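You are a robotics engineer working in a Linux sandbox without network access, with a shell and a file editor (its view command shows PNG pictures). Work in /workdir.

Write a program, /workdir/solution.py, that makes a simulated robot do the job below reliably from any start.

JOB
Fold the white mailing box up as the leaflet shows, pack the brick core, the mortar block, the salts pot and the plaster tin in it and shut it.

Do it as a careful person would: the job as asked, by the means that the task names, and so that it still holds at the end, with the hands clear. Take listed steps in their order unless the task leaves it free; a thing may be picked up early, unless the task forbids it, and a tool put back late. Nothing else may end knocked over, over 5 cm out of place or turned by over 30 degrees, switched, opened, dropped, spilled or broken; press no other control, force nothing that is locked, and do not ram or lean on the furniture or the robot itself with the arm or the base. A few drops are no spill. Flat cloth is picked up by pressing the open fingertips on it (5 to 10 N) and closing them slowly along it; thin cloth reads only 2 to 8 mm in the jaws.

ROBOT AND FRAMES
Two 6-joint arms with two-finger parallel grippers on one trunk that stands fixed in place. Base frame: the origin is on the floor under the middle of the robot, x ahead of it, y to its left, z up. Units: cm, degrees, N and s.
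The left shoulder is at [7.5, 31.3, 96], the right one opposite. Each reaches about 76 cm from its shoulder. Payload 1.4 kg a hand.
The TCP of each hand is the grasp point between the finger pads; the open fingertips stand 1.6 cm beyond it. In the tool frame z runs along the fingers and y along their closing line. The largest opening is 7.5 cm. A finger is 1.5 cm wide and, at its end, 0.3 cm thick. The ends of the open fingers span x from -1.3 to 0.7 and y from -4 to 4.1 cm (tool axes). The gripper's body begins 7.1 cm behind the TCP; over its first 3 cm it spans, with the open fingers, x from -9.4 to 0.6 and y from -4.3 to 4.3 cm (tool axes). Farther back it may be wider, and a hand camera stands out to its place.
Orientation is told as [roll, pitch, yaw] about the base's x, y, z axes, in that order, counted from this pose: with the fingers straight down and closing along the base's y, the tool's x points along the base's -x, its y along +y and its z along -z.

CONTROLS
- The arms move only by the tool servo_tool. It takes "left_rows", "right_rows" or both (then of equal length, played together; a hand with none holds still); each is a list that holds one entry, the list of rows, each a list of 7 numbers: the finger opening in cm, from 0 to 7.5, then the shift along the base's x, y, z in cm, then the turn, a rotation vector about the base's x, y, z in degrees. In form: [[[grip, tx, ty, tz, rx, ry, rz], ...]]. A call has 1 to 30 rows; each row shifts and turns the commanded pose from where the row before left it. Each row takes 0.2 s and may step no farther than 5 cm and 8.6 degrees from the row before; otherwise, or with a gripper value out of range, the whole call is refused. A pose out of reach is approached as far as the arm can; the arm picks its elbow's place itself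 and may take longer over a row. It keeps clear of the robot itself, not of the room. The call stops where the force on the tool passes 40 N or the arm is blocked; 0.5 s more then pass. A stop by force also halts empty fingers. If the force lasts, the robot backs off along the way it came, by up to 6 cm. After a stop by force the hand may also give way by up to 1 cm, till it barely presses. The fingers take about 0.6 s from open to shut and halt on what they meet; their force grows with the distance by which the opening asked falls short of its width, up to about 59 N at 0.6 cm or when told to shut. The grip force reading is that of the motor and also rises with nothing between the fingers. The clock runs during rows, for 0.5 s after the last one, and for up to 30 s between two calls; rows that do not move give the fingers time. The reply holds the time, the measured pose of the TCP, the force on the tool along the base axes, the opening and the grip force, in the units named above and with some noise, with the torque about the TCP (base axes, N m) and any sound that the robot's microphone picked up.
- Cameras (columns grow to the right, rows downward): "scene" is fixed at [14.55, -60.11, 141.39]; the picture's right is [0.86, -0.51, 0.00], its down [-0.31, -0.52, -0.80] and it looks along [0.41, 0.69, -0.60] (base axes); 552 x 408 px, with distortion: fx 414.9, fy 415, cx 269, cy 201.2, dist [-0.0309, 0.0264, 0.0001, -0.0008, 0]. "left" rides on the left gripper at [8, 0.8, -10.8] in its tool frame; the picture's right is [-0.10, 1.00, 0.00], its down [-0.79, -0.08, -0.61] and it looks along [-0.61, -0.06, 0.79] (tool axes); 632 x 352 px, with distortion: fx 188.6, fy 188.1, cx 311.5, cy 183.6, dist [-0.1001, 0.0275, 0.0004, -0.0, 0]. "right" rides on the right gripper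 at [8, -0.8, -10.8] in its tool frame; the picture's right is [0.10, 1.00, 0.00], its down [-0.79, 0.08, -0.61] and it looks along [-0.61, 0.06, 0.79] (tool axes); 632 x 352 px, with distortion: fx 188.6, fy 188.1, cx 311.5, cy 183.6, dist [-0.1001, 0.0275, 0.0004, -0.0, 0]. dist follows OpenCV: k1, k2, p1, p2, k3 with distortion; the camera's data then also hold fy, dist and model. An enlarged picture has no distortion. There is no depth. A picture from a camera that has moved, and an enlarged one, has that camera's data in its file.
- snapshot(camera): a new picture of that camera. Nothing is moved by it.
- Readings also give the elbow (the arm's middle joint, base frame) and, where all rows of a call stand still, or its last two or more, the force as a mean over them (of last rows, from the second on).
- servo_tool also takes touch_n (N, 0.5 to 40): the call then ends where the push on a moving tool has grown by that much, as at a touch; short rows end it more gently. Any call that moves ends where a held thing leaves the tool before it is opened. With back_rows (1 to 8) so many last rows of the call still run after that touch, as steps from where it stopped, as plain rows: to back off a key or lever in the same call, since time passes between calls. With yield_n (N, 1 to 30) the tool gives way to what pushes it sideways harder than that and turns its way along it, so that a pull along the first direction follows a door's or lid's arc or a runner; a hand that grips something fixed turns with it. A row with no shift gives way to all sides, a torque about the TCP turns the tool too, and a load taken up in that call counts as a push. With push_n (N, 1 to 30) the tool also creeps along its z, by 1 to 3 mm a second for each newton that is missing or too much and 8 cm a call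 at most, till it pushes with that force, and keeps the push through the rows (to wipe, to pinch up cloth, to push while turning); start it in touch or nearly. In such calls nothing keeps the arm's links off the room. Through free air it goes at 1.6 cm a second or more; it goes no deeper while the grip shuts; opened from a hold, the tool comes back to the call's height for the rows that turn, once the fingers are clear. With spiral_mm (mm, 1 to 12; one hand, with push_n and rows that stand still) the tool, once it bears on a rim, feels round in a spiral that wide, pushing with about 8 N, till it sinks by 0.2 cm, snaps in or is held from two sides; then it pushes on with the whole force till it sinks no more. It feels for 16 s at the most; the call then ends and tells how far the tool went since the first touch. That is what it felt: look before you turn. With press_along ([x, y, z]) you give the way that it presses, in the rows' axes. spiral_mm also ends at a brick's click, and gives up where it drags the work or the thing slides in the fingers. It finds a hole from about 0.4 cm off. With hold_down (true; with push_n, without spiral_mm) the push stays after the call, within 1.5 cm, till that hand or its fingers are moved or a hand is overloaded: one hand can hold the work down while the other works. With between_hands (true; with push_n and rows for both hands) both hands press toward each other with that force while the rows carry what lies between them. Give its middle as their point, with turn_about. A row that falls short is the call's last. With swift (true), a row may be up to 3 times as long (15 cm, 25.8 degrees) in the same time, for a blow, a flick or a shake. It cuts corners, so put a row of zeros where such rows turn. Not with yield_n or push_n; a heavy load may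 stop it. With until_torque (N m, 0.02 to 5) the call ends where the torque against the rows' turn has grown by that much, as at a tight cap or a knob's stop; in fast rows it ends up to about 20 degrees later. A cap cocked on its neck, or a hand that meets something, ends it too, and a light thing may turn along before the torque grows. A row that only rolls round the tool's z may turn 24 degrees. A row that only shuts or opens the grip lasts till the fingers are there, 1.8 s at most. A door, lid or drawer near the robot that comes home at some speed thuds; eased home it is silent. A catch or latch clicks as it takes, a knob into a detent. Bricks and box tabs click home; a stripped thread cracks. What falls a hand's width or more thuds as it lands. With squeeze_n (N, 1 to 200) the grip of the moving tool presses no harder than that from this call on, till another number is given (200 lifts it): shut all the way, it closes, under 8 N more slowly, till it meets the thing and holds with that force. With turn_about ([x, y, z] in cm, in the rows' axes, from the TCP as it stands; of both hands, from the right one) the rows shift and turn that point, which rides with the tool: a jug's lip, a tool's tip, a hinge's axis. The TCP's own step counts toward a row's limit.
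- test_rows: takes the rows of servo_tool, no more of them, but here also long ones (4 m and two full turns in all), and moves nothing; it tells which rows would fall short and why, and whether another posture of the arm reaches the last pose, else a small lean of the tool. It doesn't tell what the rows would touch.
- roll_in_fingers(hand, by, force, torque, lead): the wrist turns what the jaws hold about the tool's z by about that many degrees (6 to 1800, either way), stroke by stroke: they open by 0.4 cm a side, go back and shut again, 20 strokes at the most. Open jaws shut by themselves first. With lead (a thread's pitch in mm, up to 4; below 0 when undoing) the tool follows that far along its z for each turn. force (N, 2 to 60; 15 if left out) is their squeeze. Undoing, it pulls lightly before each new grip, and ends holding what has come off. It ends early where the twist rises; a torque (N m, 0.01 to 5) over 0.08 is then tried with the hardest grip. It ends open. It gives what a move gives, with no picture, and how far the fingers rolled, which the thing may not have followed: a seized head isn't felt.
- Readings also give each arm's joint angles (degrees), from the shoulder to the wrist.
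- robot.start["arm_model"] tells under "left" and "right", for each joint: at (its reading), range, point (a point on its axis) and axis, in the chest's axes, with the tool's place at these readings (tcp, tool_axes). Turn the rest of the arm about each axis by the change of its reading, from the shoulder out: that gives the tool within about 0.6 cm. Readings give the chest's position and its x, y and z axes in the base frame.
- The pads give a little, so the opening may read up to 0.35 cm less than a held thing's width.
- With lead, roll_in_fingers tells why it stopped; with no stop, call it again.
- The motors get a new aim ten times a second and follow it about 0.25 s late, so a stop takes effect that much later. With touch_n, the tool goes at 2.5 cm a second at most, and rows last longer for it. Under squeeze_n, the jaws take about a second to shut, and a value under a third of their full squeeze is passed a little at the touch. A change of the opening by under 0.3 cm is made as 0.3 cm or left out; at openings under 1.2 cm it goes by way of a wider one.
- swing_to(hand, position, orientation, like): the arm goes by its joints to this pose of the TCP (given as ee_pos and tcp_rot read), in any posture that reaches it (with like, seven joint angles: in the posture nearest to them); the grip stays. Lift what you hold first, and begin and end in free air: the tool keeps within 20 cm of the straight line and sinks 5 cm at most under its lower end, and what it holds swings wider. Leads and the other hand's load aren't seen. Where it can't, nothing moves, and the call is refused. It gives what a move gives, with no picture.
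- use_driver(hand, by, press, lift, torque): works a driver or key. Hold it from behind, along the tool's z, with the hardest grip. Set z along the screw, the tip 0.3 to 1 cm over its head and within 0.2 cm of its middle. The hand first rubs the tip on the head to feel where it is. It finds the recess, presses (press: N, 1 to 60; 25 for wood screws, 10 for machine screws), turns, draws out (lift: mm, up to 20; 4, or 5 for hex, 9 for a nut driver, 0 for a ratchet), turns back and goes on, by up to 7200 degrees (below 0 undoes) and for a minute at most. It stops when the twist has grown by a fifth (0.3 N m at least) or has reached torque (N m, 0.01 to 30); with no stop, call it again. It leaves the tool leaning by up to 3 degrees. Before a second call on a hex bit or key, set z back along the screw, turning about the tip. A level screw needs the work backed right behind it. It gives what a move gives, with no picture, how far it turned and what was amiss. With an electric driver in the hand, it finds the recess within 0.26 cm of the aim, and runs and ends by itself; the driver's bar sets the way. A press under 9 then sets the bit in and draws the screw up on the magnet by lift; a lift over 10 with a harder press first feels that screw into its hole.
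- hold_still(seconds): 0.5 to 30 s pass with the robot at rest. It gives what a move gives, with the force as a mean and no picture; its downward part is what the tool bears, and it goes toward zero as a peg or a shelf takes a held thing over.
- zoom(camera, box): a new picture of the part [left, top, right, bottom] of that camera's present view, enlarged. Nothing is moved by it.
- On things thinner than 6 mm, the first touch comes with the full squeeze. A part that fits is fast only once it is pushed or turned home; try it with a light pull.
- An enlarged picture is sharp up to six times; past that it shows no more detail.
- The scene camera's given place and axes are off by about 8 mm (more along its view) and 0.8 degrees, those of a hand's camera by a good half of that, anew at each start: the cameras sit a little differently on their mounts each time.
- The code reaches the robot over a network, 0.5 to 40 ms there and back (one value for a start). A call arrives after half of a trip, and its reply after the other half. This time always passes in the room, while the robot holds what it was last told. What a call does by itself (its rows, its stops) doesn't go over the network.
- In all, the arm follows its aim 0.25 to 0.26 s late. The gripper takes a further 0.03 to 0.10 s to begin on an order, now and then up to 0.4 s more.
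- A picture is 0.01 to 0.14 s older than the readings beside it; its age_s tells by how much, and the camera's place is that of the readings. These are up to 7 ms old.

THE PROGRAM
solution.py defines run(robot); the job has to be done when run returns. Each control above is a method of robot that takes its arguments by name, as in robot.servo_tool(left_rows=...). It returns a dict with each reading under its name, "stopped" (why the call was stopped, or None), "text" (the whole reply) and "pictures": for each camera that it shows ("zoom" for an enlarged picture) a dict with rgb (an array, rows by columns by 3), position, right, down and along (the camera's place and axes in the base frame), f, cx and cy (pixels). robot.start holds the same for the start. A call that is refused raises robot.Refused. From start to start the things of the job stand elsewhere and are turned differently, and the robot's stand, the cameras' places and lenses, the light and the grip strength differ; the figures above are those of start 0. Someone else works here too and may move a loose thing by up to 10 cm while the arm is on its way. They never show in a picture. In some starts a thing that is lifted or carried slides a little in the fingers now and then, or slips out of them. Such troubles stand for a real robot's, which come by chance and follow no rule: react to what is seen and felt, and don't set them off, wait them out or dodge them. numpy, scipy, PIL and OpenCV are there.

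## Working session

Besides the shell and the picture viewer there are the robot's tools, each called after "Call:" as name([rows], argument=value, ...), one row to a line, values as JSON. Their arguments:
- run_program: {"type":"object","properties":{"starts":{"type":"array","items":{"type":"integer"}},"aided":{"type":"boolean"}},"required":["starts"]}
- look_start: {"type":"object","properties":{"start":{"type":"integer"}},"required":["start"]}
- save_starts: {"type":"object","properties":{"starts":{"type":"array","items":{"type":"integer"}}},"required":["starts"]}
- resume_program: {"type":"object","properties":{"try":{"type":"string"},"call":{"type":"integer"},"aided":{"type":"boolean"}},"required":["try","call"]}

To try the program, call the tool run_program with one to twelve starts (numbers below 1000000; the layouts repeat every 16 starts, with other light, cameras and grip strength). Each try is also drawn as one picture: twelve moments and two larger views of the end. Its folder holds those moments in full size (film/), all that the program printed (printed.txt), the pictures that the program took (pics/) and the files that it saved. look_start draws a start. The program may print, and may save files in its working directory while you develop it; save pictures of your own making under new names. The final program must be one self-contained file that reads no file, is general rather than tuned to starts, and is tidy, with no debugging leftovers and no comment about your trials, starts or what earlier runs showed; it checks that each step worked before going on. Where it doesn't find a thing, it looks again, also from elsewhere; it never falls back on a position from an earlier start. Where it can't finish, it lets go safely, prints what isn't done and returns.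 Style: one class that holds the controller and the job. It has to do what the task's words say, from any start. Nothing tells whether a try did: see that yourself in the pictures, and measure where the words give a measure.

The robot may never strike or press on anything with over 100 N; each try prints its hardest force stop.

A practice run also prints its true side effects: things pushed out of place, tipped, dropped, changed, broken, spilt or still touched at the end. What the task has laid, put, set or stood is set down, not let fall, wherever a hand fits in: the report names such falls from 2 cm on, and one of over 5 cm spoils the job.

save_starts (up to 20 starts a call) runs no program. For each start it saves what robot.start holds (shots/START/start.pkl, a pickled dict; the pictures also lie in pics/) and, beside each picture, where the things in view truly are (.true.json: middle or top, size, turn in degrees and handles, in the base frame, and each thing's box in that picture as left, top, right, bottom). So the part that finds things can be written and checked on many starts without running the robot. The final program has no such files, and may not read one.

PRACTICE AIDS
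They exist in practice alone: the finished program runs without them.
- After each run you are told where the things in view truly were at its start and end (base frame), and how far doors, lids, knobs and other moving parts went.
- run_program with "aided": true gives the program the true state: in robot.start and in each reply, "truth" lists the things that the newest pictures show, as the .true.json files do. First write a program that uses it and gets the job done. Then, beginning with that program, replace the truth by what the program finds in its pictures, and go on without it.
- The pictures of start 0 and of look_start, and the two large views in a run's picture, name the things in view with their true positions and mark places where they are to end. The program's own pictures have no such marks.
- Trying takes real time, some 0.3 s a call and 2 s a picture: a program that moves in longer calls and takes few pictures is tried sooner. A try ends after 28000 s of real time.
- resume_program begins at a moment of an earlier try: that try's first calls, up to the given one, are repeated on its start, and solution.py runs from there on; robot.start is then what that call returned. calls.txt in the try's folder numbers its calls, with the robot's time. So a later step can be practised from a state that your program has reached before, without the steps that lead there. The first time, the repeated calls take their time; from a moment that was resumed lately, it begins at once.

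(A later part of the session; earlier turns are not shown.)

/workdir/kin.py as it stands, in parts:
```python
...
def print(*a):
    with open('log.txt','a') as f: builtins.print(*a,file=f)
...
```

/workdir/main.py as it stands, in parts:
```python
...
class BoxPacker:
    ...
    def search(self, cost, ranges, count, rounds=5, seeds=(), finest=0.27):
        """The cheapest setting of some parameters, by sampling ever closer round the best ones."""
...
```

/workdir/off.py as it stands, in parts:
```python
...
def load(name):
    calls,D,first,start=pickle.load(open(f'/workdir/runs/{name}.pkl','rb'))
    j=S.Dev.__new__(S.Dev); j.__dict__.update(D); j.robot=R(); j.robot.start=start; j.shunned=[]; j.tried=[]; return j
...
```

```bash
cd /workdir; cat > _a.py <<'EOF'
import pickle,glob,re
import numpy as np
for r in sorted(glob.glob('runs/069_*')):
    marks=[(int(re.search(r'call (\d+)',l)[1]),l.split()[2],' '.join(l.split()[3:5])) for l in open(r+'/log.txt') if l.startswith('==')]
    recs=[]
    with open(r+'/rec.pkl','rb') as f:
        try:
            while 1: recs.append(pickle.load(f))
        except EOFError: pass
    def val(name,a,b): return [x['truth'][name]['now'] for x in recs if a<x['call']<=b and name in x['truth']]
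    first=lambda s:[m[0] for m in marks if m[1]==s]
    if not first('roll_front'): continue
    e,ro,fr=first('fold_ear')[0],first('roll_front')[0],first('raise_front')[0]
    sq=(first('square_side') or [fr])[0]
    out=[]
    for n in ('right side','left side'):
        out.append('max %.0f rest %.0f ears %.0f sq %.1f roll %.1f'%(max(val(n,0,e)),val(n,0,e)[-1],val(n,0,sq)[-1],val(n,0,fr)[-1],val(n,0,ro)[-1]))
    est=[x['box'][[6+k for k in (7,11)]] for x in recs if x['call']<=ro]
    print(r[-2:],' | '.join(out))
EOF
python3 _a.py; grep -h -A3 'square_side' runs/069_start8[1-3]/log.txt | grep -o 'seen.*' | head; grep -h "seen.*w[+-]=" runs/069_start*/log.txt | grep -v "lid=\|flap=" | cut -c1-80
```

```text
81 max 148 rest 94 ears 80 sq 91.9 roll 91.6 | max 148 rest 93 ears 76 sq 91.9 roll 91.9
82 max 149 rest 95 ears 87 sq 86.8 roll 87.6 | max 145 rest 88 ears 71 sq 88.7 roll 88.4
83 max 148 rest 93 ears 81 sq 91.9 roll 91.9 | max 145 rest 88 ears 71 sq 88.6 roll 88.5
84 max 148 rest 95 ears 84 sq 83.6 roll 83.1 | max 142 rest 84 ears 72 sq 85.2 roll 83.4
88 max 150 rest 96 ears 84 sq 83.6 roll 83.8 | max 141 rest 84 ears 73 sq 84.5 roll 84.1
89 max 141 rest 84 ears 74 sq 85.1 roll 84.7 | max 149 rest 94 ears 77 sq 91.9 roll 91.7
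90 max 141 rest 84 ears 73 sq 85.0 roll 84.9 | max 148 rest 95 ears 81 sq 91.9 roll 91.9
91 max 147 rest 93 ears 82 sq 91.9 roll 91.4 | max 147 rest 90 ears 73 sq 90.9 roll 89.5
92 max 148 rest 94 ears 82 sq 91.9 roll 91.7 | max 145 rest 92 ears 75 sq 91.9 roll 91.5
93 max 142 rest 85 ears 75 sq 86.0 roll 83.2 | max 144 rest 88 ears 74 sq 88.3 roll 88.3
 c676 seen 0-2 all 431-198 w+=46 WRONG w+=46/91 
 c681 seen 62-6 all 491-29 w+=92 
 c708 seen 40-11 all 601-103 w-=92 
 c537 seen 0-4 all 565-96 w+=92 
 c542 seen 39-9 all 594-54 w+=93 
 c586 seen 37-6 all 438-220 w-=94 
 c621 seen 1-4 all 373-224 w+=46 WRONG w+=46/90 
 c626 seen 56-19 all 429-39 w+=92 
 c672 seen 32-5 all 572-80 w-=96 
 c626 seen 0-2 all 412-238 w+=92 
 c631 seen 58-17 all 814-134 w+=88 
 c658 seen 0-0 all 404-115 w-=92 
 c663 seen 33-16 all 737-130 w-=90 
 c880 seen 28-6 all 352-211 w+=95 
 c912 seen 20-9 all 491-284 w-=92 
 c591 seen 3-7 all 408-169 w+=91 
 c596 seen 39-13 all 720-123 w+=93 
 c642 seen 35-2 all 431-218 w-=94 
 c556 seen 0-1 all 405-146 w+=92 
 c561 seen 37-0 all 474-44 w+=91 
 c606 seen 42-4 all 345-191 w-=94 
```

```bash
cd /workdir && cp -r src src_069 && wc -l src/*.py && cat src/e_job.py
```

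```text
   407 src/a_head.py
   398 src/b_ctrl.py
   371 src/c_see.py
   380 src/d_ways.py
   489 src/e_job.py
   131 src/z_dev.py
  2176 total
    # ------------------------------------------------------------ carrying them out

    def note(self, *a):
        pass

    def park(self, hand):
        """Take the arm aside, and farther if it is the one that stands in front of the scene camera."""
        side = np.sign(MOUNT[hand][1])
        R = turn(UP, side * (75 if side * self.robot.start["pictures"]["scene"]["position"][1] > 0 else 22))
        place = MOUNT[hand] + R @ (23, 0, 4)
        if length(place - self.now[hand].p) > 0.5:
            self.travel(hand, Way(place, R @ DOWN, self.now[hand].gap))

    def let_go(self):
        for hand in HANDS:
            ways, self.retreat[hand] = self.retreat[hand], []
            if ways:
                with suppress(Setback):
                    self.follow({hand: ways})

    def approach(self, hand, ways):
        """Go to the first of these ways, with the other hand clear of all of them."""
        other = OTHER[hand]
        idle = [self.now[other]._replace(box=way.box, touch=()) for way in ways]
        if not self.retreat[other] and (self.judge(other, idle, 1)[0] > 1.5 or self.crowding(
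                self.judge(hand, ways, 1)[1], self.present_balls(other)).max() > 0.5):
            self.park(other)
        self.travel(hand, ways[0])

    @staticmethod
    def ways(plan, hand):
        return plan.roles[hand][0](plan.settings[hand])[0]

    def best_plan(self, works, help=None, may_slide=False):
        plans = [self.choose({hand: work, **({OTHER[hand]: help} if help else {})}, may_slide)
                 for work in works for hand in HANDS]
        plans.sort(key=lambda plan: plan.cost)
        if plans[0].cost > 6 and not may_slide:
            plans = [self.choose(plan.roles, like=plan, count=800) for plan in plans[:2] if plan.cost < 60] or plans
        return min(plans, key=lambda plan: plan.cost)

    def arrange(self, works, help=None, may_slide=True):
        """Plan a step. Where it is awkward, first slide the box to a better place."""
        plan = self.best_plan(works, help)
        self.note("plan", plan)
        if may_slide and plan.cost > 4.5 and self.handles():
            elsewhere = self.best_plan(works, help, True)
            self.note("else", elsewhere)
            if elsewhere.cost < plan.cost - 1.5:
                self.slide(*elsewhere.slide.values())
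                plan = self.choose(elsewhere.roles, like=elsewhere)
                self.note("then", plan)
        if plan.cost > 15:
            raise Setback("the hands can't get there")
        self.tried.append({(hand, name): value for hand, each in plan.settings.items() for name, value in each.items()})
        return plan

    def press(self, holder, ways):
        """Hold the box down till let_go, as hard as the force reading allows."""
        force = ways[-1].force
        self.follow({holder: ways[1:-1] + [ways[-1]._replace(force=0.6 * force)]})
        spare = FIRM - length(np.array(self.reading[holder + "_wrist_force"]))
        self.follow({holder: [ways[-1]._replace(force=force * min(1, 0.6 + spare / length(force)))]})
        self.retreat[holder] = [ways[1]._replace(step=0.2 if ways[1].gap > 5 else 1), ways[0]]
        self.doubt(0.2, 0.5)

    def team_up(self, works, hold=None, may_slide=True):
        """Have one hand hold the box, if need be, and the other wait over its work. Gives that hand and its ways."""
        plan = self.arrange(works, hold, may_slide)
        hand = next(iter(plan.roles))
        if hold:
            holder = OTHER[hand]
            self.approach(holder, self.ways(plan, holder))
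            self.look((holder,))
            self.hold = self.ways(plan, holder)
            self.press(holder, self.hold)
        self.approach(hand, self.ways(plan, hand))
        self.look()
        return hand, self.ways(plan, hand)

    def touch_on(self, hand, ways):
        """All ways begin with a hover, a place close by the work and the first touch."""
        self.follow({hand: ways[1:2]})
        self.settle(hand)
        self.follow({hand: ways[2:3]})

    def leave(self, hand, ways, dwell=0):
        """A crease that is held for a while springs back less."""
        if dwell:
            self.call("hold_still", seconds=dwell)
        self.follow({hand: ways})
        self.let_go()

    def play(self, hand, ways, *stops, dwell=0):
        """Follow the ways in a few goes."""
        self.touch_on(hand, ways)
        for a, b in zip((3,) + stops, stops + (-2,)):
            self.follow({hand: ways[a:b]})
        self.leave(hand, ways[-2:], dwell)

    def pry(self, hand, ways):
        """Press a fingertip against an edge till it pushes just as meant, then lift without a pause."""
        self.touch_on(hand, ways)
        self.follow({hand: ways[3:4]})
        extra = NONE
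        for _ in range(3):
            self.follow({hand: [self.bearable(hand, ways[4]._replace(force=ways[4].force + extra))]})
            wrong = (self.felt(hand) - ways[4].force) * (1, 1, 0)
            if length(wrong) < 0.6:
                break
            extra = np.clip(extra - wrong, -2.5, 2.5)
        self.follow({hand: [way._replace(force=way.force + extra) for way in ways[5:-2]]})
        self.leave(hand, ways[-2:], 8)

    def bend(self, hand, ways, dwell=0):
        """Follow the ways as hard as it takes."""
        self.touch_on(hand, ways)
        self.push_on({hand: ways[3:-2]})
        self.leave(hand, ways[-2:], dwell)

    def twist(self, hand, ways, peak, dwell):
        """Follow the ways of a pinch, with a pause at one of them."""
        self.touch_on(hand, ways)
        self.held[hand] = "card"
        for way in ways[3:peak + 1]:
            self.follow({hand: [way]})
        if dwell:
            self.call("hold_still", seconds=dwell)
        if ways[peak + 1:-2]:
            self.follow({hand: ways[peak + 1:-2]})
        self.held[hand] = None
        self.leave(hand, ways[-2:])

    def push_on(self, paths):
        """Play the ways one by one, pushing harder where the fingertips fall behind."""
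        extra = {hand: NONE for hand in paths}
        stages = [dict(zip(paths, ways)) for ways in zip(*paths.values())]
        while stages:
            stage = stages.pop(0)
            for _ in range(3):
                self.follow({hand: [self.bearable(hand, way._replace(force=way.force + extra[hand]))]
                             for hand, way in stage.items()})
                worst = 0
                for hand, way in stage.items():
                    short = -self.miss(hand)
                    if dot(short, unit(way.force)) < -0.9 and len(paths) == 1:
                        # The card has given way with a jerk: go on from where that has brought the fingers.
                        tip = way.p + TIP * way.R[:, 2] - short
                        apart = [length(later[hand].p + TIP * later[hand].R[:, 2] - tip) for later in stages]
                        stages = stages[np.argmin(apart):] if stages else []
                        extra[hand] = NONE
                        continue
                    short -= way.loose * np.clip(dot(short, way.loose), -0.3, 0.8)
                    more = 0.85 * extra[hand] + np.clip(short, -1.5, 1.5) * (1.0, 1.0, 3.0)
                    extra[hand] = more * min(1, 1 / (length(more / (5, 5, 16)) + 1e-9))
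                    worst = max(worst, length(short * (1, 1, 1.5)))
                if worst < (0.8 if stages else 0.45):
                    break
            if worst > 2.7 or max(length(np.array(self.reading[hand + "_wrist_force"])) for hand in paths) > FIRM:
                for hand in paths:
                    self.withdraw(hand)
                raise Setback("the card didn't move as it should")

    def withdraw(self, hand):
        """Stop pushing and draw the fingers back."""
        p, R = self.true_pose(hand)
        gap = self.reading[hand + "_finger_gap"]
        gap = min(gap + 2.5, OPEN) if gap > 0.15 else 0.0
        self.follow({hand: [Way(p, R, gap, step=1), Way(p + 7 * unit(UP - R[:, 2]), R, gap, step=1.5)]})

    # ------------------------------------------------------------ the steps

    def views(self):
        """Pictures of the table, one by one: the scene camera's, and then from the hands held over its parts."""
        yield self.photograph("scene")
        for x, y in ((40, 8), (40, 35), (58, 35)):
            for hand in HANDS:
                with suppress(Setback):
                    self.view(hand, vec(x, y * np.sign(MOUNT[hand][1]), TABLE), (18, 26))
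                    yield self.photograph(hand)

    def view(self, hand, target, heights):
        self.approach(hand, self.ways(self.choose({hand: self.viewing(hand, target, heights)}, count=120), hand))

    def peer(self, panels, attempt):
        """Hold a hand's camera over some panels and take the other arm out of the way."""
        middle = edges_of(self.box)[panels[EDGE_OWNER]].mean(0)
        hand = HANDS[(attempt + int(middle[1] > 0)) % 2]
        with suppress(Setback):
            self.park(OTHER[hand])
            self.view(hand, middle, (10, 18))

    def calibrate(self, hand):
        """Look at the flat card from varied postures."""
        ways, wrists = [], []
        for _ in range(6):
            family = self.viewing(hand, self.on_card("base", 0, 4), (8, 16), wrists)
            ways += self.ways(self.choose({hand: family}, count=120), hand)
            wrists.append(arm_joints(hand, *ways[-1][:2])[3:])
        for i in np.argsort([wrist[2] for wrist in wrists]):
            with suppress(Setback):
                self.approach(hand, [ways[i]._replace(gap=0.0)])
                self.look((hand,))

    def find_samples(self, names):
        """Look till these samples are found. Gives those that weren't."""
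        for picture in self.views():
            names = [name for name in names if not self.find_sample(picture, name)]
            if not names:
                break
        return names

    def stand_clear(self):
        for hand in HANDS:
            with suppress(Setback):
                self.park(hand)

    def survey(self):
        self.stand_clear()
        for what, find in (("card", self.find_card), ("leaflet", self.find_leaflet)):
            if not any(find(picture) for picture in self.views()):
                raise Unfinished("the %s can't be found" % what)
        for hand in HANDS:
            self.calibrate(hand)
            self.stand_clear()
        self.find_samples(SIZES)

    def doubled(self):
        """Whether the inner wall is down."""
        return self.angle("front") > 75 and self.angle("top") + self.angle("inner") >= 150

    def handles(self, stages=None):
        """The ways in which the box can be taken hold of as it is now."""
        if self.doubled():
            return [self.handling(stages)]
        return [self.towing(side, stages) for side in ("side+", "side-") if self.angle(side) > 55]

    def slide(self, x, y, angle):
        """Shift and turn the box on the table."""
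        goal = self.box[POSE] + (x, y, angle)

        def stages():
            boxes = np.tile(self.box, (5, 1))
            boxes[:, POSE] = np.linspace(self.box[POSE], goal, 5)
            return list(boxes)

        self.twist(*self.team_up(self.handles(stages), may_slide=False), 6, 0)
        self.box[POSE] = goal
        self.doubt(1.5, 4)
        self.check()

    def raise_side(self, side):
        s = PANELS[side].outward[0]
        us = sorted((s, -5.5 * s))
        if self.angle(side) < 13:
            with self.folding(**{side: 25}):
                self.pry(*self.team_up([self.prying(side)], self.pressing(us, (-3.5, 3.5), 25, (2.5 * s, 0))))
        if self.angle(side) >= 13:
            with self.folding(**{side: 89}, **{ear: -22 for ear in EARS[side]}):
                work = self.pushing(side, (-5, 5), 151, 18, 2.0, 1.3)
                self.bend(*self.team_up([work], self.pressing(us, (-3.5, 3.5), 24)), dwell=12)

    def fold_ear(self, ear):
        side = PANELS[ear].parent
        with self.folding(**{ear: 88, side: self.angle(side) - 6}):
            self.bend(*self.team_up([self.poking(ear, 148)], self.pressing((-6, 6), (-6, 6), 15)), dwell=12)

    def square_side(self, side):
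        with self.folding(**{side: 88}):
            self.play(*self.team_up([self.pushing(side, (-5, 5), 95, 18)], self.pressing((-6, 6), (-5, 5), 15)))

    def raise_front(self, front):
        if self.angle(front) < 12:
            with self.folding(front=29):
                self.twist(*self.team_up([self.bowing(side) for side in EARS]), 10, 10)
        if self.angle(front) >= 9:
            with self.folding(front=52, top=self.angle("top") + 2, inner=self.angle("inner") + 1):
                work = self.pushing(front, (-2, 2), 100, 26, 4.5, 4.5)
                self.bend(*self.team_up([work], self.pressing((-3, 3), (0, 4), 19)), dwell=10)

    def rock(self, hand):
        """Rock the fingers that pinch the double wall inwards, which shears the inner wall down into its slots."""
        pinch = self.now[hand]._replace(force=-9 * UP, step=0.5)
        pivot = pinch.p + 0.5 * UP

        def rocked(angle):
            R = turn(self.hinge("front")[1], -angle)
            return pinch._replace(p=pivot + R @ (pinch.p - pivot), R=R @ pinch.R)

        most = min((10, 17, 24), key=lambda angle: self.judge(hand, [rocked(angle)], 1)[0][0] - angle / 10)
        if self.crowding(self.judge(hand, [rocked(most)], 1)[1], self.present_balls(OTHER[hand])).max() > 0.5:
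            self.park(OTHER[hand])
        for angle in (0, most / 2, most):
            if self.clicks < 2 and self.reading[hand + "_finger_gap"] < 1.25:
                self.follow({hand: [rocked(angle)] * 2}, squeeze_n=GENTLE)
                self.note("rock", angle, self.reading[hand + "_finger_gap"], self.reading[hand + "_grip_force"])

    def roll(self, hand, ways):
        """Roll the inner wall over and pinch it. Unless it has clicked home, the box is held down as the fingers leave."""
        self.touch_on(hand, ways)
        self.push_on({hand: ways[3:-3]})
        for _ in range(4):
            self.follow({hand: [ways[-3]._replace(gap=1.9), ways[-3]._replace(gap=0)]})
            self.call("hold_still", seconds=1)
            self.note("gap", self.reading[hand + "_finger_gap"], self.reading[hand + "_grip_force"])
            if self.reading[hand + "_finger_gap"] < 0.95:
                break
        else:
            self.withdraw(hand)
            raise Setback("the inner wall doesn't close")
        if self.clicks < 2:
            self.let_go()
            self.rock(hand)
        if self.clicks < 2:
            self.follow({hand: [ways[-3]._replace(gap=0, force=-3 * UP)]})
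            with suppress(Setback):
                self.travel(OTHER[hand], self.hold[0])
                self.press(OTHER[hand], self.hold)
        self.follow({hand: [self.now[hand]._replace(force=NONE, gap=1.5, step=0.3)]}, squeeze_n=FULL)
        self.leave(hand, ways[-2:])

    def roll_front(self, _):
        sides = {side: self.angle(side) for side in EARS}
        sprung = [dict(sides, front=55, top=top, inner=inner) for top, inner in ((33, 4), (35, 72), (54, 33))]
        with self.folding(*sprung, inner=105, top=75, front=90, **sides):
            if self.doubled():
                self.play(*self.team_up([self.seating()]))
            else:
                self.roll(*self.team_up([self.rolling()], self.pressing((-3, 3), (2, 5), 19)))

    def raise_back(self, back):
        with self.folding(back=31):
            self.twist(*self.team_up([self.handling(lambda: self.tipped(back, 75), -2 * UP)]), 10, 10)

    def fold_wing(self, wing):
        with self.folding(**{wing: 92, "back": self.angle("back"), "flap": self.angle("flap")}):
            works = [self.winging(wing, raised) for raised in (4, 24)]
            self.twist(*self.team_up(works, self.pressing((-6, 6), (-4.5, -1), 15)), 8, 12)

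    def fold_flap(self, flap):
        with self.folding(flap=67, back=self.angle("back")):
            self.twist(*self.team_up([self.flapping(raised) for raised in (-11, 1)], self.clamping()), 8, 10)

    def pick_up(self, name):
        """Go over a sample till it is seen to be where it was thought, and take it."""
        for _ in range(4):
            free = [spot for spot in SPOTS if all(length(spot - other) > 3 for other in self.packed.values())]
            plan = self.arrange([self.carrying(name, spot) for spot in free])
            hand = next(iter(plan.roles))
            self.approach(hand, self.ways(plan, hand))
            planned = self.places.pop(name)
            if not any(self.find_sample(self.photograph(camera), name, planned, (12, 12))
                       for camera in (hand, OTHER[hand], "scene")):
                raise Setback("the %s isn't there" % name)
            if length(self.places[name] - planned) < 2:
                break
        else:
            raise Setback("the %s keeps moving" % name)
        middle = self.ways(plan, hand)[6].p
        spot = min(free, key=lambda spot: length(self.on_card("base", *spot) - middle))
        self.load = self.choose({hand: self.carrying(name, spot)}, like=plan)
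        ways = self.ways(self.load, hand)
        self.travel(hand, ways[0])
        self.settle(hand, 0.25)
        self.follow({hand: ways[1:2]})
        self.settle(hand, 0.25)
        self.follow({hand: ways[2:3]}, squeeze_n=GENTLE)
        del self.places[name]
        if abs(self.reading[hand + "_finger_gap"] - SIZES[name][0]) > 1:
            self.follow({hand: ways[1::-1]}, squeeze_n=FULL)
            raise Setback("the %s isn't in the fingers as it should be" % name)
        self.held[hand] = name
        self.follow({hand: ways[3:4]})

    def on_floor(self, point):
        """A point's u and v on the floor of the box."""
        return ((point - self.box[:3]) @ turn(UP, self.box[5]))[..., :2]

    def pack(self, name):
        if name not in self.held.values():
            if name not in self.places and self.find_samples([name]):
                raise Setback("the %s can't be found" % name)
            if (np.abs(self.on_floor(self.places[name]) - (0, 1)) < (6.6, 3.3)).all():
                self.packed[name] = self.on_floor(self.places.pop(name))
                return
            self.pick_up(name)
        hand = next(iter(self.load.roles))
        self.travel(hand, self.ways(self.load, hand)[4])
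        self.doubt(0.5, 2)
        self.look()
        ways = self.ways(self.load, hand)
        self.follow({hand: [way._replace(gap=0) for way in ways[4:7]]})
        still_held, self.held[hand] = self.holds(hand), None
        self.follow({hand: [ways[6]._replace(force=NONE, step=1)]}, squeeze_n=FULL)
        self.follow({hand: ways[7:]})
        if still_held:
            self.packed[name] = self.on_floor(ways[6].p)
        self.check()

    def close_lid(self, plan):
        hand, other = plan.roles
        self.approach(other, self.ways(plan, other))
        self.travel(hand, self.ways(plan, hand)[0])
        self.look()
        ways = {each: self.ways(plan, each) for each in HANDS}
        for each in (other, hand):
            self.touch_on(each, ways[each])
        self.push_on({hand: ways[hand][3:12]})
        self.follow({hand: ways[hand][12:15]})
        self.follow({other: ways[other][12:14]})
        self.settle(other)
        self.push_on({each: ways[each][14:-2] for each in HANDS})
        self.leave(hand, ways[hand][-2:], 8)
        self.leave(other, ways[other][-2:])

    def shut(self, _):
        with self.folding(lid=93, back=88, flap=86):
            self.close_lid(self.arrange([self.closing()], self.tucking()))

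    # ------------------------------------------------------------ the job

    def steps_left(self):
        """The steps of the leaflet that are still to be done or have come undone, each with what it is done to."""
        def add_folds(step, names, good, enough):
            """A fold that was good when its turn came, or has been tried twice, only needs to be good enough."""
            if not steps:
                self.passed |= {(step, name) for name in names if self.angle(name) >= good or self.tries[step, name] >= 2}
            steps.extend((step, name) for name in names if self.angle(name) < (enough if (step, name) in self.passed else good))

        if self.angle("back") + self.angle("lid") > 170:
            return []
        steps = []
        if not self.doubled():
            sides = sorted(EARS, key=lambda side: abs(self.hinge(side)[0][0] - 37))
            add_folds("raise_side", [side for side in sides if max(map(self.angle, EARS[side])) < 45], 80, 70)
            add_folds("fold_ear", EARS["side+"] + EARS["side-"], 78, 68)
            add_folds("square_side", [side for side in sides if self.tries["square_side", side] < 5], 84, 80)
            add_folds("raise_front", ["front"], 40, 30)
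        if self.clicks < 2 and not (self.doubled() and self.tries["roll_front", "inner"] > 6):
            steps += [("roll_front", "inner")]
        add_folds("raise_back", ["back"], 22, 15)
        add_folds("fold_wing", ["wing+", "wing-"], 85, 80)
        add_folds("fold_flap", ["flap"], 56, 48)
        return steps + [("pack", name) for name in SIZES if name not in self.packed] + [("shut", "lid")]

    def attempt(self, step, name):
        """Try a step in a way that hasn't been tried before."""
        self.tries[step, name] += 1
        if self.tries[step, name] > 10:
            raise Unfinished("ten tries at a step have failed")
        self.note("try", step, name)
        self.elbow_room *= self.tries[step, name] > 1
        self.tried = self.plans.setdefault((step, name), [])
        self.shunned = list(self.tried)
        try:
            getattr(self, step)(name)
        except Setback as setback:
            self.note("setback", setback)
            self.let_go()
            self.check()

    def give_up(self):
        """Put back a sample that is still in the fingers, and take the hands away."""
        self.let_go()
        for hand in HANDS:
            if self.held[hand] in SIZES:
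                ways = self.ways(self.load, hand)
                with suppress(Setback):
                    self.travel(hand, ways[3])
                    self.follow({hand: [ways[2]._replace(step=1)] + ways[1::-1]})
                self.held[hand] = None

    def do_job(self):
        try:
            self.survey()
            while self.steps_left():
                self.attempt(*self.steps_left()[0])
                if not self.steps_left():
                    self.stand_clear()
                    self.check({"lid": 93, "back": 88})
        except (Unfinished, self.robot.Refused) as reason:
            left = ", ".join("%s (%s)" % (step.replace("_", " "), name) for step, name in self.steps_left())
            print("Stopped, since %s. Not done: %s." % (reason, left))
            self.give_up()
        self.stand_clear()


def run(robot):
    BoxPacker(robot).do_job()
```

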